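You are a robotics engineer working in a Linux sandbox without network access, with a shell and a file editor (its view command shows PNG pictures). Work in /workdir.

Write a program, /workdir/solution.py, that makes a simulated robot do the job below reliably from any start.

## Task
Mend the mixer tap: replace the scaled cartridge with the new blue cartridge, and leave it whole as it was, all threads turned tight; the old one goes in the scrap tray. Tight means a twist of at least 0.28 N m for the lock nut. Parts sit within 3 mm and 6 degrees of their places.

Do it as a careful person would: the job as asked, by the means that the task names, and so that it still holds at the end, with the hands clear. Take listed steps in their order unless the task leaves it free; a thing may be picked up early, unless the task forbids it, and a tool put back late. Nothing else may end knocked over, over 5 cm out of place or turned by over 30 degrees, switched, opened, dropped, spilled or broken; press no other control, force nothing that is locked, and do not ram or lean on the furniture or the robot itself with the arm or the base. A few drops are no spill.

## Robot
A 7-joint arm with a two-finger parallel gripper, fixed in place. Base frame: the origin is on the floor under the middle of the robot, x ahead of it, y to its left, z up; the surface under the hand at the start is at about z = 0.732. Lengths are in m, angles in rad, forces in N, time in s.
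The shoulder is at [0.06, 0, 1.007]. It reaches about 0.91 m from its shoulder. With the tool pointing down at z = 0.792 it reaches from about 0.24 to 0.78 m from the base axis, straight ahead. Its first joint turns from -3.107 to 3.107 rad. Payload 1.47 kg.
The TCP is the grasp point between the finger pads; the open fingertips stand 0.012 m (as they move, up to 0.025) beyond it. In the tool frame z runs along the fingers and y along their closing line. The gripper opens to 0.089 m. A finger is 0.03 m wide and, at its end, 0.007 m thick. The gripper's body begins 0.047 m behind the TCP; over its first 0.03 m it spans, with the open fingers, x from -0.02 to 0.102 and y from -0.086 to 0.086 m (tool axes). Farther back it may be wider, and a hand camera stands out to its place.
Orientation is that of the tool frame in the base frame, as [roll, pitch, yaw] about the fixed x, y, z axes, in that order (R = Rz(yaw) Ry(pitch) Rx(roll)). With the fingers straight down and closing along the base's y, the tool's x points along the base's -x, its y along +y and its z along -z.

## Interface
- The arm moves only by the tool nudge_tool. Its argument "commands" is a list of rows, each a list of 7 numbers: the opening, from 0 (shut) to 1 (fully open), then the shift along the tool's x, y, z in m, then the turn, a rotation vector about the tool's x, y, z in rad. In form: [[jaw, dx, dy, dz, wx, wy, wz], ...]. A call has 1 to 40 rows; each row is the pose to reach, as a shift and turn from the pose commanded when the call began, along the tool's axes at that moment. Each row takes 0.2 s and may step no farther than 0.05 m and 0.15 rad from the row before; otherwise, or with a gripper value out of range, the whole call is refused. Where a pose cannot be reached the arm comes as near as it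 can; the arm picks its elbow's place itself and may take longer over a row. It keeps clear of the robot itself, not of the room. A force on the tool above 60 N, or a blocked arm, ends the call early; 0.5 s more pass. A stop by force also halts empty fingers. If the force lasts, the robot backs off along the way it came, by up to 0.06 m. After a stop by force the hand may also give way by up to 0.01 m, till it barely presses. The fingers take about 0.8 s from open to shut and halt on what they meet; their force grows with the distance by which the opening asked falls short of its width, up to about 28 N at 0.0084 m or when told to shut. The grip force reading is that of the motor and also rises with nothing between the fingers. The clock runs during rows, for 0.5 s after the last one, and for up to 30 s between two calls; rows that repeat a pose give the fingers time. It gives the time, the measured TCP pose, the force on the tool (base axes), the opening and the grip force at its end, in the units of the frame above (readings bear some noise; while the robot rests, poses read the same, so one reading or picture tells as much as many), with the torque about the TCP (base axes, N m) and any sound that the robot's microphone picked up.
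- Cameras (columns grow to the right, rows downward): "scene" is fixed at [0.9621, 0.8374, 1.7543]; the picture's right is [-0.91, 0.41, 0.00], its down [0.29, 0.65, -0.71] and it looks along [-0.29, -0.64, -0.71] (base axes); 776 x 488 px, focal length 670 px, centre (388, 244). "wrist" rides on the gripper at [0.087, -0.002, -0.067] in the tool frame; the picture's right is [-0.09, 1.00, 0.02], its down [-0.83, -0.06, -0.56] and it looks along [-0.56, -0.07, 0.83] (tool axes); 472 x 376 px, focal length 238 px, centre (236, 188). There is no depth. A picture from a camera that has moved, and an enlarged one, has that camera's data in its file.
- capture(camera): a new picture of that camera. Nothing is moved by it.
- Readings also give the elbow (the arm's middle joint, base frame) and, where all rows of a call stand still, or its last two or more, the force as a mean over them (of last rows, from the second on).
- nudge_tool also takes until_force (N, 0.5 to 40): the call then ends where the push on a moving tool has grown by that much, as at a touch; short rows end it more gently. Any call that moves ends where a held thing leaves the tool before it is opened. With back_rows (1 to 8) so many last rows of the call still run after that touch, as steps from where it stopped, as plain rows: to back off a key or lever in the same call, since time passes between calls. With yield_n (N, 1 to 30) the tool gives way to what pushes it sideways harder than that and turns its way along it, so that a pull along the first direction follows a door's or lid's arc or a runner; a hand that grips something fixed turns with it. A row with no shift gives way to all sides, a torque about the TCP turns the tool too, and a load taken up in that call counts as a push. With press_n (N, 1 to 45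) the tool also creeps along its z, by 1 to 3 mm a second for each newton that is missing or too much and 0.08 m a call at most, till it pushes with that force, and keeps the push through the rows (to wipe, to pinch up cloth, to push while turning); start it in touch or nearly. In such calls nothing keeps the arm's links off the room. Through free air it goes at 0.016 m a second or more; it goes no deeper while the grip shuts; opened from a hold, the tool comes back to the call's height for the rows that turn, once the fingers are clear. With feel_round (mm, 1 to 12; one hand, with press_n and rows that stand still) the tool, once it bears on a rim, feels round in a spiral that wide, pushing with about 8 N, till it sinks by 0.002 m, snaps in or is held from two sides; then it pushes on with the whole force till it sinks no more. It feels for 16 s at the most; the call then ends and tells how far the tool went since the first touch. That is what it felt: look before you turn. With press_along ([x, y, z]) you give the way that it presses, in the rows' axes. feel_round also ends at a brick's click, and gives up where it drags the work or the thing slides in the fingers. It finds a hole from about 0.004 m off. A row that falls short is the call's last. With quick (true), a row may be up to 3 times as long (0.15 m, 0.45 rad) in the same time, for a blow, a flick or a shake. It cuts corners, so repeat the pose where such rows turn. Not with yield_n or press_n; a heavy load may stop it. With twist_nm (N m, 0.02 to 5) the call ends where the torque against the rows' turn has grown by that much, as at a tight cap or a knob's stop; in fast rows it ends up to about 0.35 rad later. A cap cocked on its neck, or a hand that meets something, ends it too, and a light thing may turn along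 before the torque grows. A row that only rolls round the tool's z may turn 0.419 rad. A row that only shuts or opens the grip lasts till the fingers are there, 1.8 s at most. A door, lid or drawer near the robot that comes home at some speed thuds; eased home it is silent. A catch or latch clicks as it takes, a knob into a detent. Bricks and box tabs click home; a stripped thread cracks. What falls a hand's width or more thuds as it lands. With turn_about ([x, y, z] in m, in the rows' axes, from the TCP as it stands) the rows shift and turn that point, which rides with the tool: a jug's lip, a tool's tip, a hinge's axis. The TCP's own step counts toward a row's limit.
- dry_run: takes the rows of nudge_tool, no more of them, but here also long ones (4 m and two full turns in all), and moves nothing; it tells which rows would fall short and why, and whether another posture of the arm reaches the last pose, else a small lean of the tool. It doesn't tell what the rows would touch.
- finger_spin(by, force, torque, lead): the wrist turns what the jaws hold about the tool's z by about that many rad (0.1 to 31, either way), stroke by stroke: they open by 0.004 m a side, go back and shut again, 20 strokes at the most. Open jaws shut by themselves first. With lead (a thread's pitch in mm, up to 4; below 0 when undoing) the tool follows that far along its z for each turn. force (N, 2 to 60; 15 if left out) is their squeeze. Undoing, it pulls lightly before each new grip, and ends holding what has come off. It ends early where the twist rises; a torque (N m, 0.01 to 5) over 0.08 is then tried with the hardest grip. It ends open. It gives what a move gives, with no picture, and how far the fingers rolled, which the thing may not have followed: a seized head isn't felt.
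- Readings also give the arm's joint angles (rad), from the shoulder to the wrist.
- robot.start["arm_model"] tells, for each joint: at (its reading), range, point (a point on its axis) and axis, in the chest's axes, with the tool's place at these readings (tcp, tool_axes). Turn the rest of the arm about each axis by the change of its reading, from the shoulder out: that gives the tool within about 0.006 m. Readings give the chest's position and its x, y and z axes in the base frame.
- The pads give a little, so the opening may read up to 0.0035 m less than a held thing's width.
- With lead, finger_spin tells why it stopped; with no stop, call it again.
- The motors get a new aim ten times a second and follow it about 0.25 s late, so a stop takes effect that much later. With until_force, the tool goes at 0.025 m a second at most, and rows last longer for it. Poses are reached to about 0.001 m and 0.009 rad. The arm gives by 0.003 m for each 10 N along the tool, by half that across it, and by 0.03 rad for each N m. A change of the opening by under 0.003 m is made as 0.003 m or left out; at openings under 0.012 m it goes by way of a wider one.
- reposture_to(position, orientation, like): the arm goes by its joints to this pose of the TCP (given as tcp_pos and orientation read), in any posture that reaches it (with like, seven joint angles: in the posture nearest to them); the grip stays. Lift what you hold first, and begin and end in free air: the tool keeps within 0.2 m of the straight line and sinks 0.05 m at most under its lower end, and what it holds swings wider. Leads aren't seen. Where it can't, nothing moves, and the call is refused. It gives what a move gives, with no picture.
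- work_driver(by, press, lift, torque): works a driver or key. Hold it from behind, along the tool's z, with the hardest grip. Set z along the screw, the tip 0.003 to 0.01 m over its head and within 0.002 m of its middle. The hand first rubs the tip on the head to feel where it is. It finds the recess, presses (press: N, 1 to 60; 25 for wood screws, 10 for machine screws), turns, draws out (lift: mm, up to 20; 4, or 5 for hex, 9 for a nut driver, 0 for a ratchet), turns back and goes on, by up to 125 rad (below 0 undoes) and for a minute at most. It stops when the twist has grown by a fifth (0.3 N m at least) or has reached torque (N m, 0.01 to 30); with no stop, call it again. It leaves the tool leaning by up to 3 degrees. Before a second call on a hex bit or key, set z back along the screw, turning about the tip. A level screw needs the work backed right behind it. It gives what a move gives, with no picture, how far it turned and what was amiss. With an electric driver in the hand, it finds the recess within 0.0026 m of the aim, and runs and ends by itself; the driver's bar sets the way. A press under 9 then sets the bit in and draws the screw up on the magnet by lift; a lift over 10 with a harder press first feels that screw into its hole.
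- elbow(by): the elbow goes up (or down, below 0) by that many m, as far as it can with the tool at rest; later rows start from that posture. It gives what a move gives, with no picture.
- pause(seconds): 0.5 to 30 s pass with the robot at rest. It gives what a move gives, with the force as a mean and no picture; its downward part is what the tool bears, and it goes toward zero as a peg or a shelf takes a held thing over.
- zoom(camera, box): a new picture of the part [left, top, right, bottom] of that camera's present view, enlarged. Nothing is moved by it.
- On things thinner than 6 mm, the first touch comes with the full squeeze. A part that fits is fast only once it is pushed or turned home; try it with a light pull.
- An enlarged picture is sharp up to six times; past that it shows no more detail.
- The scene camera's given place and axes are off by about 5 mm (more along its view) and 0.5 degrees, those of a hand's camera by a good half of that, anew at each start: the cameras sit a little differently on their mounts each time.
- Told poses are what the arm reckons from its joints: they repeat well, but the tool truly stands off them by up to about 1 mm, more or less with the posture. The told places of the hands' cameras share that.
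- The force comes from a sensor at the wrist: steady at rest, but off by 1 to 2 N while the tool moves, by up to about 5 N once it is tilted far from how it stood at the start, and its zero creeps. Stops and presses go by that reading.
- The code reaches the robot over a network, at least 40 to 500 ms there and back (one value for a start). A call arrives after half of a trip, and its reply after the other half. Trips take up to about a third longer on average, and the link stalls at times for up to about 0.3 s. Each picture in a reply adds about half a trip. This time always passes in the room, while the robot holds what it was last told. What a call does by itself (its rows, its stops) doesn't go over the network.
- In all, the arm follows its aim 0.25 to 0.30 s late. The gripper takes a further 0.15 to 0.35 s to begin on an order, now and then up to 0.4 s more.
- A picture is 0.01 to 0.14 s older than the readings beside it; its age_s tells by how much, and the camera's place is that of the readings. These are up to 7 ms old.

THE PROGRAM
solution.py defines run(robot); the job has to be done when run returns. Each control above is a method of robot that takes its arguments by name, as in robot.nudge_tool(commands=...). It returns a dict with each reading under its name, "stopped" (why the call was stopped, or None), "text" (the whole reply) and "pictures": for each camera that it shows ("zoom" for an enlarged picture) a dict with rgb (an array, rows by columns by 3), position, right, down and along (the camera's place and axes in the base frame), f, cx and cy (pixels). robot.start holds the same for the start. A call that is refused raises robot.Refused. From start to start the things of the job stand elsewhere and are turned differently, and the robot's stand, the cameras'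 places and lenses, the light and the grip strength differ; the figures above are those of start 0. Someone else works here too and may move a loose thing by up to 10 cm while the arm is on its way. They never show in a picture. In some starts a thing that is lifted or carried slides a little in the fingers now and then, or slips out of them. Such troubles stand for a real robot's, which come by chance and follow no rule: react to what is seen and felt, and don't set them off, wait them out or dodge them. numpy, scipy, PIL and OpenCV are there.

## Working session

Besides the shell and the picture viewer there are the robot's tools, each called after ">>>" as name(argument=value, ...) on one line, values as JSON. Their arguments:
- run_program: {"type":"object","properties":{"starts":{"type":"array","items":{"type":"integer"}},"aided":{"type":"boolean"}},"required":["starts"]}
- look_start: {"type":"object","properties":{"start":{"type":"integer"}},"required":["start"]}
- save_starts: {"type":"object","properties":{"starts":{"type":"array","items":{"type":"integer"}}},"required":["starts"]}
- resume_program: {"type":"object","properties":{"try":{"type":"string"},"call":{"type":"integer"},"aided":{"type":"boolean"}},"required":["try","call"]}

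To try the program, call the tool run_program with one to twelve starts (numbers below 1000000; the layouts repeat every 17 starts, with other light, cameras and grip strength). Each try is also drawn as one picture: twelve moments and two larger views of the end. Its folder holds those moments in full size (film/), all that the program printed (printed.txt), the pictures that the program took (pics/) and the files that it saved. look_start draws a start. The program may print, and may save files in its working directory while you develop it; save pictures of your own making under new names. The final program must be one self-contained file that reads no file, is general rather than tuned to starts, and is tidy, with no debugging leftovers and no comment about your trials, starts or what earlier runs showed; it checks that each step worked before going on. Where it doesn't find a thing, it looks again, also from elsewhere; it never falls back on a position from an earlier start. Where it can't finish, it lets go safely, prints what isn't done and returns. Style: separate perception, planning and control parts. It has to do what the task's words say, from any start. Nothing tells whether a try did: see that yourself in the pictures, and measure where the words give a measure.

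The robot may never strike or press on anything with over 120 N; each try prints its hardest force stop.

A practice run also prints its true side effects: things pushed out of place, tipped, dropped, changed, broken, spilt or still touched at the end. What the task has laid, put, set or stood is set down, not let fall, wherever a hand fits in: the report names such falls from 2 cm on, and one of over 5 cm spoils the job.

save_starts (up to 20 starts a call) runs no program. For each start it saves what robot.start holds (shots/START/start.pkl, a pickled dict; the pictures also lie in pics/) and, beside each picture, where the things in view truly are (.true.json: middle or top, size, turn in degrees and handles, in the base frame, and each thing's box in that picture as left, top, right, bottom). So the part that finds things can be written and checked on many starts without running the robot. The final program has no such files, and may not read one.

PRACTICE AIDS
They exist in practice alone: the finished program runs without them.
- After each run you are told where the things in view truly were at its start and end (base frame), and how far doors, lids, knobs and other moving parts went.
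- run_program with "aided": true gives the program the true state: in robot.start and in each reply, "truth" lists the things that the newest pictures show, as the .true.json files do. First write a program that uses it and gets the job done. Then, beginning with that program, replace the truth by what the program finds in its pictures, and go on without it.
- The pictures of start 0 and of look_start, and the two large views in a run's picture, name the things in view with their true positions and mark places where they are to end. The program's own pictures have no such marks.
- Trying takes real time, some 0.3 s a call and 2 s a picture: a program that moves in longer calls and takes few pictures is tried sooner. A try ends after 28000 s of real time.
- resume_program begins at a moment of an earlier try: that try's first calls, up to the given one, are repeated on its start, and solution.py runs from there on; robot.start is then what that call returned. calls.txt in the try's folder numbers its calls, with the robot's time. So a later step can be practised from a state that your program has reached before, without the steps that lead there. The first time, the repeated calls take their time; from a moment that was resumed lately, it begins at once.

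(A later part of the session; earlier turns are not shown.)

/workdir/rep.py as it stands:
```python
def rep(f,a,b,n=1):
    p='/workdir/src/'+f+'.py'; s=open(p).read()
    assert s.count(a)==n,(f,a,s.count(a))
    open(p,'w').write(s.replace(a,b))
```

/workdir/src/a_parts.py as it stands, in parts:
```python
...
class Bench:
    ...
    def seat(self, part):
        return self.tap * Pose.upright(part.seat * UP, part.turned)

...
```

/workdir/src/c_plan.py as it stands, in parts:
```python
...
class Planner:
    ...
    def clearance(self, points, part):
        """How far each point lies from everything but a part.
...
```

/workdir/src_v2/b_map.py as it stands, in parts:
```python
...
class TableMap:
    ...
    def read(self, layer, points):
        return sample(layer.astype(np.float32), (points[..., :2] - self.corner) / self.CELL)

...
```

```bash
cd /workdir && cat src/a_base.py src/a_parts.py src/d_arm.py
```

```text
"""Replace the cartridge of a mixer tap and put the tap together again.

Parts of the program: geometry, perception, planning, control, and the job.
"""
import math
from contextlib import suppress
from dataclasses import dataclass
from itertools import product

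import cv2
import numpy as np
from scipy import ndimage, optimize
from scipy.spatial.transform import Rotation

# ----------------------------------------------------------------------------
# Geometry
# ----------------------------------------------------------------------------

LEVEL, UP = np.eye(3)[:2], np.eye(3)[2]
SHOULDER = np.array([0.06, 0.0, 1.007])
FULL_OPENING = 0.089
ROUGH_TABLE_Z = 0.732


class Failure(Exception):
    """The job cannot be finished."""


class Mishap(Exception):
    """A step went wrong in a way that another attempt may put right."""


def unit(v):
    return v / np.linalg.norm(v, axis=-1, keepdims=True)


def wrap(angle, period=2 * math.pi):
    return (angle + period / 2) % period - period / 2


def heading(angle):
    return np.array([math.cos(angle), math.sin(angle), 0.0])


def turn(rotvec):
    return Rotation.from_rotvec(rotvec).as_matrix()


def turn_between(first, second):
    """Rotation vector (base axes) that takes one orientation to the other."""
    return Rotation.from_matrix(second @ first.T).as_rotvec()


def at_height(point, z):
    return np.array([point[0], point[1], z])


def apart(first, second):
    """The level distance between two points."""
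    return math.hypot(first[0] - second[0], first[1] - second[1])


def azimuth(point):
    return math.atan2(point[1] - SHOULDER[1], point[0] - SHOULDER[0])


def radius(point):
    return apart(point, SHOULDER)


def polar(r, angle, z):
    return at_height(SHOULDER + r * heading(angle), z)


def facing(point, yaw):
    """The same yaw, counted from the outward heading at a point as the wrist turns."""
    return azimuth(point) + wrap(yaw - azimuth(point))


def tool_axes(yaw, lean=0.0):
    """Tool pointing down with its x towards yaw; lean tips the fingers that way."""
    c, s = math.cos(yaw), math.sin(yaw)
    return np.array([[c, s, 0], [s, -c, 0], [0, 0, -1.0]]) @ turn([0, lean, 0])


def finger_length(opening):
    """How far the fingertips stand beyond the TCP."""
    return math.sqrt(0.055 ** 2 - ((opening - 0.017) / 2) ** 2) - 0.0297


@dataclass
class Pose:
    """A place and axes. For a part: the middle of its underside, z up, x along a handle."""
    position: np.ndarray
    axes: np.ndarray

    @staticmethod
    def upright(position, yaw=0.0):
        return Pose(np.array(position, float), turn(yaw * UP))

    @property
    def yaw(self):
        return math.atan2(self.axes[1, 0], self.axes[0, 0])

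    @property
    def tilt(self):
        return math.acos(np.clip(self.axes[2, 2], -1, 1))

    def apply(self, points):
        return self.position + np.asarray(points) @ self.axes.T

    def __mul__(self, other):
        return Pose(self.apply(other.position), self.axes @ other.axes)

    def inverse(self):
        return Pose(-self.axes.T @ self.position, self.axes.T)

    def shifted(self, shift):
        return Pose(self.position + shift, self.axes)


# ----------------------------------------------------------------------------
# The tap's make. Sizes are nominal; the scale of the tap at hand is measured.
# ----------------------------------------------------------------------------

DOT_RADIUS, DOT_GAP = 0.0018, 0.02512
HUB_TOP, RIM, SPOUT_TOP, PLATE_TOP = 0.168, 0.120, 0.089, 0.022
PITCH = 0.0015
BOARD_THICKNESS = 0.010
TRAY_RADIUS, TRAY_HEIGHT, TRAY_FLOOR, TRAY_AREA = 0.068, 0.021, 0.004, 0.004

# Half sections, anticlockwise: radius (mm), height (mm), shows as an edge, has lobes.
BODY_PROFILE = [(25.8, 110, 0, 0), (25.8, 120, 1, 0), (20.2, 120, 1, 0), (20.2, 110, 0, 0)]
LEVER_PROFILE = [(0, 16, 0, 0), (5.4, 16, 0, 0), (5.4, 1.3, 1, 0), (6.6, 0, 1, 0), (23, 0.4, 1, 0),
                 (23, 21, 1, 0), (20.4, 23.9, 1, 0), (0, 23.9, 0, 0)]
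DOME_PROFILE = [(26, 0, 1, 0), (26, 16, 1, 0), (24, 20, 0, 0), (20, 22, 0, 0), (9.3, 22, 1, 0),
                (9.1, 16.5, 1, 0), (22.2, 16.5, 0, 0), (22.4, 0, 1, 0)]
NUT_PROFILE = [(17.5, 0, 0, 0), (18.3, 1.6, 1, 0), (20, 6.1, 0, 0), (20.2, 19, 1, 1),
               (19.2, 20, 0, 1), (12.8, 20, 1, 1), (12.9, 1.6, 1, 0), (14.4, 0, 0, 0)]
CARTRIDGE_PROFILE = [(0, 0, 0, 0), (17, 0, 0, 0), (18.3, 2.2, 1, 0), (18.3, 8.1, 1, 0),
                     (18.3, 39.1, 1, 0), (12.7, 40.2, 1, 0), (12.65, 58.4, 1, 0),
                     (11.5, 59.5, 1, 0), (7.2, 59.4, 1, 0), (7.3, 68.7, 1, 0), (5.1, 69, 0, 0),
                     (5.1, 84.3, 0, 0), (4.2, 85.4, 1, 0), (0, 85.4, 0, 0)]

# Pairs of straight edges (m): start and run of the line between them, and half their distance.
PLATE_EDGES = (-0.055, 0, PLATE_TOP), (0.11, 0, 0), 0.0625
HANDLE_EDGES = (0.026, 0, 0.014), (0.03, 0, 0.0018), 0.0086


@dataclass(eq=False)
class Part:
    name: str
    profile: list
    radius: float           # of its widest round
    height: float
    grip_width: float
    grip_height: float      # of the fingertips over its foot
    seat: float             # height of its foot over the board when it is in place
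    entry: float            # the same, just before it meets the tap
    handle: float = 0.0     # its length from the axis
    pose: Pose = None       # None while it is in the hand
    seated: bool = True     # it is in its place in the tap
    astray: bool = False    # it has to be looked for
    turned: float = 0.0     # its yaw on the tap

    def middle(self, pose):
        return pose.apply(self.height / 2 * UP)

    def hull(self, pose):
        """Points that enclose the part at a pose; the end of a handle comes last."""
        points = [self.radius * heading(k * math.tau / 8) + z * UP
                  for z in (0, self.height) for k in range(8)]
        if self.handle:
            points += [[x * self.handle, y, self.height] for x in (0.5, 0.75, 1) for y in (-0.01, 0.01)]
        return pose.apply(points)


class Bench:
    """What is known of the things on the table."""

    def __init__(self, tap, scale, ground):
        self.tap, self.scale, self.ground, self.tray = tap, scale, ground, None
        self.first_yaw = tap.yaw
        table = [("lever", LEVER_PROFILE, 0.023, 0.024, 0.046, 0.004, 0.144, 0.166, 0.094),
                 ("dome", DOME_PROFILE, 0.026, 0.022, 0.052, 0.003, 0.120, 0.145),
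                 ("nut", NUT_PROFILE, 0.0208, 0.020, 0.041, 0.009, 0.114, 0.141),
                 ("old cartridge", CARTRIDGE_PROFILE, 0.0183, 0.0855, 0.025, 0.043, 0.075, 0.125),
                 ("new cartridge", CARTRIDGE_PROFILE, 0.0183, 0.0855, 0.025, 0.043, 0.075, 0.125)]
        self.parts = [Part(name, profile, *(scale * size for size in sizes))
                      for name, profile, *sizes in table]
        self.lever, self.dome, self.nut, self.old, self.new = self.parts
        self.new.seated, self.new.astray = False, True
        self.place_tap(tap)

    def place_tap(self, pose):
        self.tap = pose
        for part in self.stack():
            part.pose = self.seat(part)

    def seat(self, part):
        return self.tap * Pose.upright(part.seat * UP, part.turned)

    def stack(self):
        return [part for part in self.parts if part.seated]

    def level(self, height):
        """The point on the tap's axis at a nominal height over the board."""
        return self.tap.position + height * self.scale * UP

    def on_tap(self, pose):
        return apart(pose.position, self.tap.position) < 0.012

    def lowest(self, part, pose):
        """The height of a part's lowest point at a pose."""
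        section = np.array(part.profile)[:, :2] * self.scale / 1000
        return pose.position[2] + (section @ [-math.sin(pose.tilt), math.cos(pose.tilt)]).min()

    def others(self, part):
        return [p for p in self.parts if p is not part and p.pose is not None]


# ----------------------------------------------------------------------------
# Control: the arm, the gripper and the cameras
# ----------------------------------------------------------------------------

TOUCH_RETREAT = 0.012
STEADY_PUSH = 34    # N


class Arm:
    """Absolute moves on top of nudge_tool, whose rows count from the last aim."""

    def __init__(self, robot):
        self.robot = robot
        self.reply = robot.start
        self.jaw, self.gripping, self.snaps = 1.0, False, 0
        self.aim, self.aim_axes = self.position, self.axes
        self.doubt = np.ones(2)
        self.force_zero, self.torque_zero = np.zeros(3), np.zeros(3)

    @property
    def position(self):
        return np.array(self.reply["tcp_pos"], float)

    @property
    def axes(self):
        return Rotation.from_euler("xyz", self.reply["orientation"]).as_matrix()

    @property
    def pose(self):
        return Pose(self.position, self.axes)

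    @property
    def lean(self):
        return math.asin(np.clip(self.aim_axes[2, 0], -1, 1))

    @property
    def yaw(self):
        """The aimed yaw, counted on through full turns as the wrist joint is."""
        by_joint = azimuth(self.aim) - self.reply["joint angles"][6]
        y = self.aim_axes[:, 1]
        return by_joint + wrap(math.atan2(y[0], -y[1]) - by_joint)

    @property
    def opening(self):
        return float(self.reply["grip_width"])

    @property
    def empty(self):
        return self.opening < 0.005

    @property
    def force(self):
        return np.array(self.reply["contact_force"], float) - self.force_zero

    @property
    def torque(self):
        return np.array(self.reply["wrist_torque"], float) - self.torque_zero

    def tare(self):
        self.force_zero = np.array(self.reply["contact_force"], float)
        self.torque_zero = np.array(self.reply["wrist_torque"], float)

    def run(self, poses, **stops):
        """One call through these poses; says whether it was stopped early."""
        rows = [[self.jaw, *(self.aim_axes.T @ (p - self.aim)),
                 *Rotation.from_matrix(self.aim_axes.T @ axes).as_rotvec()] for p, axes in poses]
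        self.reply = self.robot.nudge_tool(commands=np.array(rows).tolist(), **stops)
        cut_short = bool(self.reply["stopped"]) or "out of reach" in self.reply["text"]
        self.snaps += "snap" in self.reply["text"]
        if self.gripping and "left the tool" in self.reply["text"]:
            self.reply = self.robot.pause(seconds=1.0)
        if "on the row's line" in self.reply["text"]:
            way = poses[-1][0] - self.aim
            self.aim = self.aim + way * ((self.position - self.aim) @ way) / (way @ way + 1e-12)
            self.doubt[0] += 0.3
        elif cut_short:
            self.aim, self.aim_axes, self.doubt = self.position, self.axes, np.ones(2) * 4
        else:
            self.doubt += [20 * np.linalg.norm(poses[-1][0] - self.aim) ** 2 + 0.02, 0.02]
            self.aim, self.aim_axes = poses[-1]
            if np.linalg.norm(self.force) < 2.0 and np.linalg.norm(self.torque) < 0.2:
                self.blend_in_reading()
        if self.gripping and self.empty:
            raise Mishap("a part slipped out of the fingers")
        return cut_short

    def blend_in_reading(self):
        """Unloaded, the reading scatters round the aim: use it to correct the aim."""
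        gain = self.doubt / (self.doubt + 1)
        self.aim = self.aim + gain[0] * (self.position - self.aim)
        self.aim_axes = turn(gain[1] * turn_between(self.aim_axes, self.axes)) @ self.aim_axes
        self.doubt *= 1 - gain

    def follow(self, waypoints, step=0.035, turn_step=0.13, **stops):
        """Go through (position, axes) waypoints; says whether it was stopped early."""
        poses, here, axes = [], self.aim, self.aim_axes
        for goal, goal_axes in waypoints:
            swing = turn_between(axes, goal_axes)
            count = max(1, math.ceil(max(np.linalg.norm(goal - here) / step,
                                         np.linalg.norm(swing) / turn_step)))
            poses += [(here + (goal - here) * k / count, turn(swing * k / count) @ axes)
                      for k in range(1, count + 1)]
            here, axes = goal, goal_axes
        while poses:
            count = 1
            while (count < min(len(poses), 40)
                   and np.linalg.norm(turn_between(self.aim_axes, poses[count][1])) < 2.9):
                count += 1
            if self.run(poses[:count], **stops):
                return True
            poses = poses[count:]
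        return False

    def go(self, waypoints, **pace):
        """Go through waypoints in free air. Empty fingers that spring back are no hindrance."""
        stopped = self.follow(waypoints, **pace)
        if stopped and not self.gripping and "left the tool" in self.reply["text"]:
            stopped = self.follow(waypoints, **pace)
        if stopped and np.linalg.norm(waypoints[-1][0] - self.aim) > 0.004:
            raise Mishap("the arm was stopped on its way")

    def move(self, position, axes=None, **pace):
        self.go([(position, self.aim_axes if axes is None else axes)], **pace)

    def sweep(self, position, yaw, lean=0.0):
        """Move round the shoulder, turning the wrist the way that its joint allows."""
        start = np.array([radius(self.aim), azimuth(self.aim), self.aim[2], self.yaw, self.lean])
        end = np.array([radius(position), start[1] + wrap(azimuth(position) - start[1]),
                        position[2], yaw, lean])
        count = 1 + int(max(abs(end[1] - start[1]) / 0.15, *abs(end - start)[3:] / 0.3))
        stages = np.linspace(start, end, count + 1)[1:]
        self.go([(within_reach(polar(*s[:3]), tool_axes(*s[3:])), tool_axes(*s[3:])) for s in stages])

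    def rise(self, z, **pace):
        if self.aim[2] < z - 0.002:
            self.move(within_reach(at_height(self.aim, z), self.aim_axes), **pace)

    def straighten(self):
        """Take a strong lean out of the hand before it swings round."""
        if abs(self.lean) > EASY_LEAN + 0.05:
            self.sweep(self.aim, self.yaw, math.copysign(EASY_LEAN, self.lean))
            self.raise_elbow()

    def set_opening(self, opening):
        self.jaw = float(np.clip(opening / FULL_OPENING, 0, 1))
        self.run([(self.aim, self.aim_axes)] * 2)

    def close_in(self, position, axes=None):
        """Come down on a pose, taking out the error that shows shortly before it."""
        self.move(position + 0.006 * UP, axes, step=0.02)
        self.move(at_height(self.aim + position - self.position, position[2]))

    def feel(self, way, force=3.0, step=0.002):
        """Go this way at most; says whether something was met."""
        return self.follow([(self.aim + way, self.aim_axes)], step=step, until_force=force)

    def descend(self, position, axes):
        """Come down on a pose from above, where the way may not be free; says whether it wasn't."""
        self.move(within_reach(at_height(position, self.aim[2]), axes), axes)
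        return self.feel(position - self.aim, force=6, step=0.005)

    def touch(self, start, opening, depth):
        """The height at which the fingertips, coming down from start, meet something."""
        self.set_opening(opening)
        self.close_in(start + finger_length(opening) * UP)
        self.tare()
        if not self.feel(-depth * UP):
            raise Mishap("nothing was felt where a part should be")
        height = self.position[2] - finger_length(opening)
        self.move(self.aim + TOUCH_RETREAT * UP)
        return height

    def slide(self, distance, force_limit, step=0.004):
        """Pull up or push down, giving way to the sides; true once that far or snapped home."""
        way, start, load = math.copysign(1, distance), self.position[2], self.force[2]
        outward, snaps = heading(azimuth(self.aim)), self.snaps
        for _ in range(25 + int(abs(distance) / step)):
            left = abs(distance) - way * (self.position[2] - start)
            if left < 0.0003 or self.snaps > snaps:
                return True
            if -way * self.force[2] > force_limit:
                break
            # A growing upright load bends the arm outwards or inwards.
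            side = 0.0003 * self.force - 0.00015 * np.clip(self.force[2] - load, -5, 5) * outward
            load = self.force[2]
            spare = 0.0005 * (1.1 * force_limit + 0.5 + way * load)
            goal = self.aim + at_height(side, way * min(step, left + 0.002, spare))
            if self.follow([(goal, self.aim_axes)], step=0.002):
                break
        return self.snaps > snaps

    def press(self, distance, force):
        """Push down. The last of a hard push comes at once: an arm that lags far is stopped."""
        through = self.slide(-distance, min(force, STEADY_PUSH), step=0.003)
        if not through and STEADY_PUSH < self.force[2] < force:
            more = (self.position[2] - self.aim[2]) * (force / self.force[2] - 1)
            self.run([(self.aim - 0.85 * more * UP, self.aim_axes)])

    def relax(self):
        """Move the aim so that the hand neither pushes nor pulls on what it grips."""
        if abs(self.force[2]) > 3:
            self.move(self.position, step=0.006)
        for _ in range(3):
            if np.linalg.norm(self.force) < 1.8:
                break
            self.move(self.aim + self.force * [0.0003, 0.0003, 0.0006], step=0.004)

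    def screw(self, pivot, angle, pitch, turn_step, **stops):
        """Turn about an upright axis, rising with a right-hand thread."""
        stages = np.linspace(0, angle, 1 + math.ceil(abs(angle) / turn_step))[1:]
        return self.follow([(pivot + turn(a * UP) @ (self.aim - pivot) + a * pitch / math.tau * UP,
                             turn(a * UP) @ self.aim_axes) for a in stages], turn_step=0.4, **stops)

    def waggle(self, pivot, rotvec, sides):
        """Turn the tool to and fro about a pivot, and end as it began."""
        swings = [turn(side * rotvec) for side in (*sides, 0)]
        self.run([(pivot + swing @ (self.aim - pivot), swing @ self.aim_axes) for swing in swings])

    def raise_elbow(self):
        """Lift the elbow as far as it goes, unless a nearly straight wrist would spin over."""
        if self.reply["joint angles"][5] > 0.5:
            with suppress(self.robot.Refused):
                self.reply = self.robot.elbow(by=0.3)


class Eyes:
    """Takes pictures, and knows how the hand camera sits on the tool."""

    def __init__(self, robot, arm):
        self.robot, self.arm = robot, arm
        self.wrist = View(robot.start["pictures"]["wrist"])
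        self.scene = View(robot.start["pictures"]["scene"])
        self.mount_position = arm.axes.T @ (self.wrist.position - arm.position)
        self.mount_axes = arm.axes.T @ self.wrist.axes
        self.mount_error = np.zeros(6)

    def hand_view(self, picture):
        told = View(picture)
        axes = told.axes @ self.mount_axes.T
        tool = (told.position - axes @ self.mount_position, axes)
        return View(picture, tool).correct(self.mount_error)

    def look(self):
        return self.hand_view(self.robot.capture(camera="wrist")["pictures"]["wrist"])

    def look_at(self, point, reach):
        """An enlarged hand picture of all that lies within reach of a point."""
        self.wrist.position = self.arm.position + self.arm.axes @ self.mount_position
        self.wrist.axes = self.arm.axes @ self.mount_axes
        box = zoom_box(self.wrist, point, reach)
        return self.hand_view(self.robot.zoom(camera="wrist", box=box)["pictures"]["zoom"])

    def overlook(self):
        return View(self.robot.capture(camera="scene")["pictures"]["scene"])


def zoom_box(view, point, reach):
    """A box of the picture's own proportions round a point, kept inside the picture."""
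    size = np.array(view.rgb.shape[1::-1], float)
    share = np.clip(2 * view.f * reach / max(view.depth(point), 0.03) / size[1], 1 / 6, 1)
    corner = np.clip(view.project(point) - share * size / 2, 0, (1 - share) * size)
    return [int(round(v)) for v in (*corner, *(corner + share * size))]
```

```bash
cd /workdir && cat src/e_scout.py src/b_map.py src/b_find.py; cat src/z_run.py build.sh
```

```text
# ----------------------------------------------------------------------------
# Control: moving the camera to find things
# ----------------------------------------------------------------------------

SURVEY_Z = 1.07


def lookouts(point):
    """Places to look at, with the wrist's turn: a point from two sides, then all round it."""
    around = [(point + 0.17 * heading(azimuth(point) + k * math.tau / 6), 0.0) for k in range(6)]
    return [(point, 0.0), (point, 2.2)] + around


class Scout:
    """Looks for things and keeps the bench's record of them up to date."""

    def __init__(self, arm, eyes):
        self.arm, self.eyes = arm, eyes
        self.bench = self.hand = self.finder = None

    def look_down_on(self, point, offset, reach, ahead=0.04):
        """An enlarged picture from high over a point, with the TCP so far ahead of it."""
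        place = point + ahead * heading(azimuth(point) + offset)
        self.arm.rise(SURVEY_Z)
        self.arm.straighten()
        self.arm.sweep(polar(np.clip(radius(place), 0.42, 0.62), azimuth(place), SURVEY_Z),
                       azimuth(place) + offset, 0.25)
        return self.eyes.look_at(point, reach)

    def find_board(self):
        board = find_board(self.eyes.scene) or find_board(self.eyes.overlook())
        for angle in (0.4, 0.9, -0.1, -0.6, 1.4):
            if board is not None:
                return board
            board = find_board(self.look_down_on(polar(0.6, angle, ROUGH_TABLE_Z), 0.0, 1.0))
        raise Failure("the work board was not found")

    def survey(self, board):
        """Wide pictures of the board and the table on both sides of it."""
        views = []
        self.arm.rise(SURVEY_Z)
        for offset, twist, lean in ((-0.5, 0, 0.45), (-0.5, 1.4, 0.1), (0.5, -1.4, 0.1),
                                    (0.5, 0, 0.45), (0.0, 0, 0.45)):
            angle = azimuth(board.position) + offset
            reach = min(radius(board.position) - 0.06 - 0.1 * abs(offset), 0.62)
            self.arm.sweep(polar(reach, angle, SURVEY_Z), angle + twist, lean)
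            views.append(self.eyes.look())
        self.arm.raise_elbow()
        return views

    def first_sighting(self, board):
        """A picture that shows the dots on the lever, their pixels, and the hub's rough height."""
        hub = board.position - 0.035 * heading(azimuth(board.position)) + HUB_TOP * UP
        for near, offset in lookouts(hub):
            view = self.look_down_on(near, offset, 0.1)
            dots = find_dots(view, near, 0.13)
            if dots is not None:
                return view, dots, hub[2]
        raise Failure("the tap's lever was not found")

    def measure_tap(self, board):
        """The tap's pose and scale, by the lever's dots seen from all sides and a touch."""
        arm, eyes = self.arm, self.eyes
        view, dots, hub_z = self.first_sighting(board)
        red, blue = view.on_level(dots, hub_z)
        fit = np.r_[(red + blue) / 2, math.atan2(*(red - blue)[1::-1]) + math.pi / 2,
                    DOT_GAP, np.zeros(6)]
        sightings = [(view, dots)]
        places = ((-1.5, 0.085, 0), (-1.5, 0.035, 0), (0, 0.035, 0), (2.7, 0.035, 0),
                  (1.5, 0.07, 0.06), (1.5, 0.035, 0), (0.7, 0.05, 0.03), (-0.7, 0.05, 0.03),
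                  (-2.3, 0.05, 0.03))
        for offset, above, back in places:
            yaw = azimuth(fit) + offset
            arm.sweep(fit[:3] + (above if len(sightings) > 1 else 0.085) * UP - back * heading(yaw), yaw)
            view = eyes.look_at(fit[:3], 0.035)
            dots = find_dots(view, fit[:3], 0.04)
            if dots is not None:
                sightings.append((view, dots))
                fit = calibrate(sightings, fit)
                eyes.mount_error = fit[5:]
            if len(sightings) == 7:
                break
        if len(sightings) < 4:
            raise Mishap("the dots on the lever did not show from enough sides")
        hub_z = arm.touch(fit[:3] + 0.008 * UP, 0.0, 0.02)
        fit = calibrate(sightings, fit, hub_z)
        eyes.mount_error, scale = fit[5:], fit[4] / DOT_GAP
        return Pose.upright(at_height(fit, hub_z - HUB_TOP * scale), fit[3]), scale

    def explore(self):
        """Find and measure the tap, the tray and the new cartridge."""
        board = self.find_board()
        views = self.survey(board)
        tap, scale = self.measure_tap(board)
        board.position[2] = tap.position[2]
        views = [view.correct(self.eyes.mount_error) for view in views]
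        self.bench = bench = Bench(tap, scale, TableMap(views, board))
        self.hand, self.finder = Hand(self.arm, bench), Finder(bench)
        self.track_tap()
        bench.lever.turned = wrap(tap.yaw - bench.tap.yaw)

        def roughly(mask, height, least_area):
            places = [place for view in views[::-1] + [self.eyes.scene] for place in
                      coloured_things(view, mask(view.rgb), tap.position[2] + height, least_area)
                      if 0.08 < apart(place, tap.position) < 0.5]
            return at_height((places + [board.position])[0], tap.position[2])

        bench.tray = roughly(red_mask, 0.015, TRAY_AREA)
        bench.new.pose = Pose.upright(roughly(blue_mask, 0.035, 0.0005))
        self.find_tray()
        self.find(bench.new)

    def track_tap(self, yaw=None, lean=0.0):
        """Measure where the tap stands now, with the camera right over it."""
        bench, hand = self.bench, self.hand
        for attempt in range(3):
            way = facing(bench.tap.position, bench.tap.yaw - 0.7 * attempt) if yaw is None else yaw
            aside = 0.06 * (hand.held is bench.lever) + 0.015 * attempt
            hand.travel(bench.tap.position - 0.052 * heading(way) + aside * heading(way - math.pi / 2),
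                        way, lean)
            view = self.eyes.look_at(bench.level(0.135), 0.048)
            pose = self.finder.tap(view, 0.012)
            if pose is not None:
                bench.place_tap(pose)
                return view
            pose = self.finder.tap(self.look_down_on(bench.level(RIM), attempt, 0.13), 0.12)
            bench.place_tap(pose or bench.tap)
        raise Mishap("the tap was not found again")

    def find_tray(self):
        """Search for the tray, and measure it from right above."""
        for near, offset in lookouts(self.bench.tray):
            for _ in range(4):
                place = self.finder.tray(self.look_down_on(near, offset, 0.25, ahead=-0.08))
                if place is None:
                    break
                if apart(place, near) < 0.012:
                    self.bench.tray = place
                    return
                near = place
        raise Failure("the scrap tray was not found")

    def check_tray(self, yaw):
        """Make sure of the tray on the way to it, from where the hand's load doesn't hide it."""
        self.hand.travel(self.bench.tray - 0.04 * heading(yaw), yaw)
        place = self.finder.tray(self.eyes.look())
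        if place is None or apart(place, self.bench.tray) > 0.008:
            self.find_tray()

    def find(self, part):
        """Search for a part that fell or was moved, and measure it from two sides."""
        self.arm.set_opening(FULL_OPENING)
        for near, offset in lookouts(part.pose.position):
            view = self.look_down_on(near + 0.03 * UP, offset, 0.14)
            for guess in self.finder.candidates(view, part, near, 0.125)[:3]:
                views = [self.look_down_on(part.middle(guess), side, 0.055) for side in (-1.2, 1.2)]
                pose = self.finder.any_way_up(views, part, guess)
                if pose is not None:
                    part.pose, part.astray = pose, False
                    return
        raise Failure(f"the {part.name} was not found")

    def check_place(self, part):
        """Measure a lying part afresh; says whether it is still about where it was."""
        view = self.eyes.look_at(part.middle(part.pose), 0.03 + part.height / 2.5)
        pose = self.finder.resting(view, part)
        part.pose, part.astray = pose or part.pose, pose is None
        return pose is not None

    def check_hold(self):
        """Measure how the held part sits in the fingers; says whether it could be seen."""
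        hand, part = self.hand, self.hand.held
        view = self.eyes.look_at(part.middle(hand.held_pose), 0.03 + part.height / 3)
        in_hand = self.finder.in_hand(view, part, hand.in_hand)
        hand.in_hand = in_hand or hand.in_hand
        return in_hand is not None


def lever_dots(hub, yaw, gap):
    across = heading(yaw - math.pi / 2) * gap / 2
    return np.array([hub + across, hub - across])


def calibrate(sightings, guess, hub_z=None):
    """Fit hub (3), handle yaw, dot gap and the hand camera's mount error (6) to the dots seen."""
    def residuals(x):
        terms = [x[5:8] / 0.004, x[8:] / 0.006, [] if hub_z is None else [(x[2] - hub_z) / 5e-5]]
        for view, pixels in sightings:
            miss = view.correct(x[5:]).project(lever_dots(x[:3], x[3], x[4])) - pixels
            terms.append(miss.ravel() * view.depth(x[:3]) / view.f / 2e-4)
        return np.concatenate(terms)

    return optimize.least_squares(residuals, guess, x_scale=0.001, loss="soft_l1").x


def red_mask(rgb):
    red, green, blue = np.moveaxis(np.asarray(rgb, np.float32), -1, 0)
    return (red > 1.6 * green + 10) & (green - blue < 0.33 * (red - blue))


def blue_mask(rgb):
    red, green, blue = np.moveaxis(np.asarray(rgb, np.float32), -1, 0)
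    return (blue > 1.7 * red + 12) & (blue > 1.15 * green + 5)


def coloured_things(view, mask, z, least_area):
    """Middles, at height z, of the patches of a mask; the largest comes first."""
    labels, count = ndimage.label(ndimage.binary_opening(mask))
    found = []
    for index in range(1, count + 1):
        rows, cols = np.nonzero(labels == index)
        if len(rows) < 12:
            continue
        outline = view.on_level(cv2.convexHull(np.c_[cols, rows].astype(np.float32))[:, 0], z)
        moments = cv2.moments((1000 * outline[:, :2]).astype(np.float32))
        if least_area < moments["m00"] * 1e-6 < 12 * least_area:
            middle = np.array([moments["m10"], moments["m01"]]) / moments["m00"] / 1000
            found.append((moments["m00"], at_height(middle, z)))
    return [middle for _, middle in sorted(found, key=lambda item: -item[0])]


def ground_masks(view, board):
    """Which pixels have the colour of the board, and which that of the table round it."""
    rgb = blur(view.rgb, 1.0)
    chroma, brightness = log_chroma(rgb), rgb.mean(-1)
    pixels = np.moveaxis(np.indices(brightness.shape)[::-1], 0, -1)
    local = np.abs(board.inverse().apply(view.on_level(pixels, board.position[2])))
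    beyond = np.maximum(local[..., 0] - 0.28, local[..., 1] - 0.14)
    warmth = chroma[..., 1] - chroma[..., 0]
    on_board = (beyond < -0.03) & (brightness > 60) & (chroma[..., 0] > 0)
    on_table = (beyond > 0.03) & (beyond < 0.2) & (brightness > 60) & (warmth > 0.25)
    masks = []
    for region, spread in ((on_board, (0.14, 0.13)), (on_table, (0.17, 0.24))):
        if region.sum() < 200:
            masks.append(np.zeros(brightness.shape, bool))
            continue
        typical = np.median(chroma[region], 0)
        masks.append((np.linalg.norm((chroma - typical) / spread, axis=-1) < 1)
                     & (brightness > 0.45 * np.median(brightness[region])))
    green, wood = masks
    greenness = np.median(chroma[green][:, 0]) if green.any() else 0
    warmness = np.median(warmth[wood]) if wood.any() else 0
    return green & (chroma[..., 0] > 0.4 * greenness), wood & (warmth > 0.55 * warmness)


class TableMap:
    """A grid that tells where bare board and bare table were seen."""
    CELL, HALF = 0.004, 150

    def __init__(self, views, board):
        self.board_z = board.position[2]
        self.corner = board.position[:2] - self.CELL * self.HALF
        steps = self.CELL * np.arange(2 * self.HALF + 1)
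        self.cells = self.corner + np.stack(np.meshgrid(steps, steps), -1)
        layers = np.zeros((2,) + self.cells.shape[:2], bool)
        for view in views:
            for layer, mask, drop in zip(layers, ground_masks(view, board), (0, BOARD_THICKNESS)):
                level = np.full(layer.shape + (1,), self.board_z - drop)
                pixels = view.project(np.concatenate([self.cells, level], -1))
                layer |= view.holds(pixels) & (sample(mask.astype(np.float32), pixels) > 0.5)
        self.board = largest_patch(ndimage.binary_opening(layers[0], iterations=2))
        self.table = ndimage.binary_opening(layers[1] & ~self.board, iterations=2)
        self.bare = largest_patch(ndimage.binary_closing(self.board | self.table, iterations=2))
        self.on_board = np.zeros(self.board.shape, np.uint8)
        if self.board.any():
            box = cv2.boxPoints(cv2.minAreaRect(np.argwhere(self.board)[:, ::-1].copy()))
            cv2.fillConvexPoly(self.on_board, np.int32(np.round(box)), 1)

    def read(self, layer, points):
        return sample(layer.astype(np.float32), (points[..., :2] - self.corner) / self.CELL)

    def support(self, point):
        """The height of the ground at a point."""
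        return self.board_z - BOARD_THICKNESS * float(self.read(self.on_board, point) < 0.5)

    def distance_from(self, mask):
        """Signed distance from the cells of a mask."""
        return self.CELL * (ndimage.distance_transform_edt(~mask)
                            - ndimage.distance_transform_edt(mask))

    def near_line(self, start, end, reach):
        along = end[:2] - start[:2]
        share = np.clip((self.cells - start[:2]) @ along / (along @ along + 1e-12), 0, 1)
        return np.linalg.norm(self.cells - start[:2] - share[..., None] * along, axis=-1) < reach


def largest_patch(mask):
    labels, count = ndimage.label(mask)
    return labels == 1 + np.argmax(np.bincount(labels.ravel())[1:]) if count else mask



def attitudes(part):
    """Ways in which a part may have come to rest: upright, tipped, on its side, upside down."""
    tilts = [(0.0, 1), (0.5, 6), (math.pi - 1.0 if part.handle else math.pi / 2, 16)]
    if part.profile is CARTRIDGE_PROFILE:
        tilts += [(1.1, 12), (2.25, 12)]
    else:
        tilts += [(math.pi - 0.5, 6), (math.pi, 1)]
    return [turn(tilt * heading(math.tau * k / count)) for tilt, count in tilts for k in range(count)]


class Finder:
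    """Finds the tap and its parts in hand pictures, by their outlines and colours."""

    def __init__(self, bench):
        self.bench = bench
        self.shapes = {part: Shape([(part.profile, 0.0)], bench.scale) for part in bench.parts}

    def turned_by_dots(self, view, pose):
        """The lever's pose turned as its dots tell, or None if they don't show."""
        hub = pose.apply(self.bench.lever.height * UP)
        dots = find_dots(view, hub, 0.005, self.bench.scale)
        if dots is None:
            return None
        rays = view.on_level(dots, hub[2]) - view.position
        red, blue = rays * ((hub - view.position) @ pose.axes[:, 2] / (rays @ pose.axes[:, 2:]))
        across = (red - blue) @ pose.axes
        return pose * Pose.upright(np.zeros(3), math.atan2(across[1], across[0]) + math.pi / 2)

    def turned_by_handle(self, edges, pose):
        """An upturned lever's pose turned as its handle's edges tell, or None."""
        axes = pose.axes @ turn(np.radians(np.arange(360))[:, None] * UP)
        scores = agreement(edges, Strip(*HANDLE_EDGES, self.bench.scale), pose, pose.position[None], axes, 8e-4)
        return Pose(pose.position, axes[scores.argmax()]) if scores.max() > 0.35 else None

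    def fit(self, edges, part, guess, freedoms):
        """A part's pose round a guess, and how well it agrees with the pictures."""
        bench, view = self.bench, edges[0].view
        if part is bench.nut:
            freedoms = freedoms + turns(0.2 * guess.axes[:, 2])
        pose, score = fit_pose(edges, self.shapes[part], guess, freedoms, part.middle(guess))
        if bench.lowest(part, pose) < bench.tap.position[2] - 2 * BOARD_THICKNESS:
            return pose, 0.0
        if part is bench.lever and pose.tilt < UPTURNED:
            turned = (self.turned_by_dots(seen.view, pose) for seen in edges)
            return next(((found, score) for found in turned if found is not None), (pose, 0.0))
        if part.profile is CARTRIDGE_PROFILE:
            body = pose.apply(np.linspace(0.05, 0.55, 12)[:, None] * part.height * UP)
            spots = view.project(body[:, None] + 0.011 * np.vstack([np.eye(3), -np.eye(3)]))
            if (blue_mask(sample(view.rgb, spots)).mean() > 0.2) != (part is bench.new):
                return pose, 0.0
        return pose, score

    def in_hand(self, view, part, guess):
        """The pose in the tool's frame of a part between the fingers, or None."""
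        edges, tool = [Edges(view)], Pose(*view.tool)
        x, y, z = tool.axes.T
        best = (None, 0.0)
        for slid, tipped in ((0, 0), (0.006, 0), (0.003, 0.25), (0.003, -0.25), (0.014, 0)):
            start = tool * guess
            start = Pose(*(a[0] for a in moved_poses(start, part.middle(start),
                                                     np.r_[slid * z, tipped * y][None])))
            freedoms = shifts(0.0025 * x, 0.001 * y, 0.0025 * z) + turns(0.07 * y, 0.015 * x)
            best = max(best, self.fit(edges, part, start, freedoms), key=lambda found: found[1])
            if best[1] > 0.52:
                break
        return tool.inverse() * best[0] if best[1] > 0.3 else None

    def resting(self, view, part):
        """The pose of a part that should lie within millimetres of where it was, or None."""
        guess, freedoms = part.pose, shifts(*0.002 * LEVEL)
        if math.sin(guess.tilt) > 0.7:
            freedoms += shifts(0.007 * np.cross(UP, guess.axes[:, 2])) + turns(0.05 * UP)
        if view.depth(guess.position) < 0.2:
            freedoms += shifts(0.001 * unit(view.position - guess.position)) + turns(*0.015 * LEVEL)
        pose, score = self.fit([Edges(view)], part, guess, freedoms)
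        return pose if score > 0.26 else None

    def candidates(self, view, part, centre, reach):
        """Rough poses at which a part may lie within reach of a point, the likeliest first."""
        bench, edges, shape = self.bench, Edges(view, all_round=True), self.shapes[part]
        ground = at_height(centre, bench.tap.position[2] - BOARD_THICKNESS / 2)
        guesses = [Pose.upright(at_height(centre, bench.level(top)[2]))
                   for top in (-BOARD_THICKNESS / 2, PLATE_TOP, SPOUT_TOP, RIM + 0.01)]
        for axes in attitudes(part)[1:]:
            rise = abs(axes[2, 2]) * part.height / 2 + math.hypot(*axes[:2, 2]) * part.radius
            guesses.append(Pose(ground + rise * UP - axes[:, 2] * part.height / 2, axes))
        rough = [found for guess in guesses for found in likely_places(edges, shape, guess, reach, 3)]
        rough[3:] = sorted(rough[3:], key=lambda found: -found[1] - 0.08 * (found[0].tilt < 0.1))
        rough = self.distinct(view, part, rough, 3)[:16]
        if apart(centre, bench.tap.position) < reach:
            rough += [(Pose.upright(bench.tap.position + foot * UP), 0.0)
                      for foot in (part.seat + 0.004, part.entry - 0.007)]
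        fits = [self.fit([edges], part, pose, shifts(*0.0015 * LEVEL) + turns(*0.12 * np.eye(3))
                         + shifts(0.008 * unit(view.position - pose.position))) for pose, _ in rough]
        fits = sorted((found for found in fits if found[1] > 0.25), key=lambda found: -found[1])
        return [pose for pose, _ in self.distinct(view, part, fits, 1)]

    @staticmethod
    def distinct(view, part, finds, most):
        """Thin out (pose, score) finds to so many for each place in the picture."""
        kept, rays = [], np.zeros((0, 3))
        for pose, score in finds:
            ray = unit(part.middle(pose) - view.position)
            if (np.linalg.norm(rays - ray, axis=1) < 0.05).sum() < most:
                kept.append((pose, score))
                rays = np.vstack([rays, ray])
        return kept

    def any_way_up(self, views, part, guess):
        """A part's pose from pictures taken from two sides, or None if it isn't there."""
        edges, middle = [Edges(view, all_round=True) for view in views], part.middle(guess)
        freedoms = shifts(*0.003 * LEVEL, 0.007 * UP) + turns(*0.12 * guess.axes.T[:2])
        best = self.fit(edges, part, guess, freedoms)
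        middle = part.middle(best[0]) if best[1] > 0.25 else middle
        for axes in attitudes(part) if best[1] < 0.5 else [best[0].axes, best[0].axes * [1, -1, -1]]:
            start = Pose(middle - axes[:, 2] * part.height / 2, axes)
            freedoms = shifts(*0.002 * LEVEL, 0.005 * UP) + turns(*0.12 * axes.T[:2])
            best = max(best, self.fit(edges, part, start, freedoms), key=lambda found: found[1])
        partly_hidden = apart(middle, self.bench.tap.position) < 0.12
        pose, score = best
        if score < (0.3 if partly_hidden else 0.36):
            return None
        return self.turned_by_handle(edges, pose) if part.handle and pose.tilt > UPTURNED else pose

    def tray(self, view):
        """The middle of the tray's floor, or None."""
        places = coloured_things(view, red_mask(view.rgb), self.bench.tray[2] + 0.014, TRAY_AREA)
        return at_height(places[0], self.bench.ground.support(places[0]) + TRAY_FLOOR) if places else None

    def tap(self, view, reach):
        """The tap's pose within reach of where it was, or None."""
        bench, edges = self.bench, Edges(view)
        stack = [(BODY_PROFILE, 0.0)] + [(part.profile, part.seat) for part in bench.stack()]
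        shape = Shape(stack, bench.scale)
        freedoms = shifts(*0.0012 * LEVEL) + turns(0.2 * UP) * (bench.stack()[:1] == [bench.nut])
        guesses = [bench.tap] + [pose for pose, _ in likely_places(edges, shape, bench.tap, reach, 2)]
        axis, score = max((fit_pose([edges], shape, guess, freedoms) for guess in guesses),
                          key=lambda found: found[1])
        if score < 0.3:
            return None
        pose = Pose(axis.position, bench.tap.axes)
        freedoms = shifts(0.001 * pose.axes[:, 1]) + turns(0.04 * UP)
        plate, score = max((fit_pose([edges], Strip(*PLATE_EDGES, bench.scale),
                                     Pose.upright(pose.position, pose.yaw + angle), freedoms)
                            for angle in (0, -0.1, 0.1, -0.2, 0.2)), key=lambda found: found[1])
        return Pose(pose.position, plate.axes) if score > 0.41 else pose


def run(robot):
    Job(robot).run()
#!/bin/bash
cd /workdir/src; cat $(cat order.txt) "$@" > ../solution.py; python3 -m pyflakes ../solution.py 2>/dev/null | head; python3 -m py_compile ../solution.py
```

```bash
cd /workdir && cp -r src src_bak_054 && cat rep.py && grep -n "FINGER_GAP" src/*.py && python3 - <<'E'
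from rep import rep
rep('c_plan', '''            beside = np.linalg.norm(np.maximum(np.abs(local[..., :2]) - half, 0), axis=-1)
''', '''            beyond = np.abs(local[..., :2]) - half
            beside = np.linalg.norm(np.maximum(beyond, 0), axis=-1) + np.minimum(beyond.max(-1), 0)
''')
rep('c_plan', '''            room = np.minimum(self.clearance(places + outside @ swing, part).min(1),
                              3 * abs(ground.read(self.from_board, places + foot @ swing)).min(1) - 0.02)
''', '''            side = np.sign(ground.read(self.from_board, places))
            from_edge = side * ground.read(self.from_board, places + foot @ swing)
            room = np.minimum(self.clearance(places + outside @ swing, part).min(1), 3 * from_edge.min(1) - 0.02)
''')
rep('e_job', "bench.seat(part).yaw)) > 0.07:", "bench.seat(part).yaw)) > 0.06:")
E
cat t20.py; cat t25.py; cat t32.py
```

```text
def rep(f,a,b,n=1):
    p='/workdir/src/'+f+'.py'; s=open(p).read()
    assert s.count(a)==n,(f,a,s.count(a))
    open(p,'w').write(s.replace(a,b))
src/c_plan.py:11:FINGER_GAP = 0.018                      # the opening beyond a part's width, coming and going
src/c_plan.py:174:        hand = hand_points(2 * part.radius + FINGER_GAP + 0.006)
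src/c_plan.py:232:        hand = hand_points(2 * part.radius + FINGER_GAP)
src/d_hand.py:40:            arm.set_opening(2 * part.radius + FINGER_GAP)
src/d_hand.py:58:        arm.set_opening(2 * part.radius + FINGER_GAP)
src/e_job.py:89:        self.arm.set_opening(part.grip_width + FINGER_GAP)
src/e_job.py:105:        arm.set_opening(part.grip_width + FINGER_GAP)
src/e_job.py:191:        arm.set_opening(width + FINGER_GAP)
src/e_job.py:195:        arm.set_opening(width + FINGER_GAP)
from lib import *
import glob,time,sys
def planner(R,be):
    keep=be.new.pose; be.new.pose=keep or be.tap; P=Planner(be); be.new.pose=keep; P.from_unknown=R['plan'][0]; return P
def rel(be,p): return (be.tap.inverse().apply(p)[:2]*1000).round().astype(int)
if __name__=='__main__':
  for d in sorted(glob.glob('runs/03[12]*')):
    d=d[5:]; R=load(d); be=mkbench(R['states'][0]['bench'],R); P=planner(R,be); out=[]; t0=time.time()
    for p in (be.lever,be.dome,be.nut):
        ax=tool_axes(be.tap.yaw); ih=Pose(P.grip_point(p,p.pose,ax),ax).inverse()*p.pose; p.pose=None; p.seated=False
        s,y=P.parking_spot(p,ih); p.pose=holding_pose(p,ih,s,y)*ih
        out.append('%s r%.2f o%.0f'%(rel(be,s),radius(s),math.degrees(y-azimuth(s))))
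    t1=time.time()
    for p,pose in ((be.old,Pose.upright(be.tray)),(be.new,be.new.pose),(be.nut,be.nut.pose),(be.dome,be.dome.pose),(be.lever,be.lever.pose)):
        y,l,_=P.approach(p,pose); out.append('%.0f/%.0f'%(math.degrees(y-azimuth(pose.position)),math.degrees(l)))
    print(d[9:],' '.join(out),'%.1fs %.1fs'%(t1-t0,time.time()-t1))
from lib import *
from t20 import planner,rel
import glob,time
suppress=lambda *a:__import__("contextlib").nullcontext(); import lib; lib.suppress=suppress
for d in sorted(glob.glob('runs/043*')):
    d=d[5:]; R=load(d); be=mkbench(next(s for s in R['states'] if s['step']==3)['bench'],R); P=planner(R,be); out=[]; t0=time.time()
    for p,tilt,lean in ((be.dome,math.pi,0),(be.dome,math.pi,.96),(be.dome,-math.pi/2,-.62),(be.new,math.pi/2,0.3),(be.new,-math.pi/2,0),(be.lever,math.pi,0),(be.lever,math.pi,.96)):
        pose=Pose(np.array([.3,0,.76]),tool_axes(0,tilt)@turn([math.pi,0,0])@turn([0,0,math.pi])); ax=tool_axes(0,lean); ih=Pose(P.grip_point(p,pose,ax),ax).inverse()*pose
        try:
            if p.handle and quarter_turns(ih)%2: a,b=laying_path(p,ih); s,y=P.regrip_spot(p,a,b[::3])
            else: s,y=P.parking_spot(p,ih)
            out.append('q%d d%.2f r%.2f o%.0f;'%(quarter_turns(ih),apart(s,be.tap.position),radius(s),math.degrees(y-azimuth(s))))
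        except Failure: out.append('NONE;')
    print(d[9:],' '.join(out),'%.1fs'%(time.time()-t0))
from lib import *
from t20 import planner
import re,glob,sys
for d in sys.argv[1:]:
    R=load(d); L=open(f'runs/{d}/log.txt').read().split('\n')
    rs={r['n']:r for r in R['rec'] if r['fn']=='resting'}
    for l in L:
        m=re.match(r'(\d+) nudge feel<(reach_for|descend<reach_for)',l)
        if not m or int(m[1])+1 not in rs: continue
        hit='stopped' in l
        if not hit and 'descend' in m[2]: continue
        r=rs[int(m[1])+1]; be=mkbench(r['bench'],R); view,part=unplain(r['args'],be); P=planner(R,be)
        tool=Pose(*view.tool); w=float(re.search(r' w (\S+)',l)[1]); H=hand_points(w); c=P.clearance(tool.apply(H),part); k=c.argmin()
        g=Pose(P.grip_point(part,part.pose,tool.axes),tool.axes); c2=P.clearance(g.apply(H),part)
        T=be.tap.inverse()*tool
        if hit or c2.min()<0.008: print(d[9:],m[1],part.name[:4],'HIT' if hit else 'free','tcp',(T.position*1000).round(),'yaw %.0f lean %.0f'%(math.degrees(math.atan2(T.axes[0,1],-T.axes[1,1])),math.degrees(math.asin(T.axes[2,0]))),'room %.0f goal %.0f'%(c[k]*1000,c2.min()*1000),(H[k]*1000).round(),(T.apply(H[k])*1000).round(),'left %.0f'%((tool.position-g.position)[2]*1000),'sc %.2f'%be.scale,re.search(r'F .* w',l)[0] if hit else '')
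```

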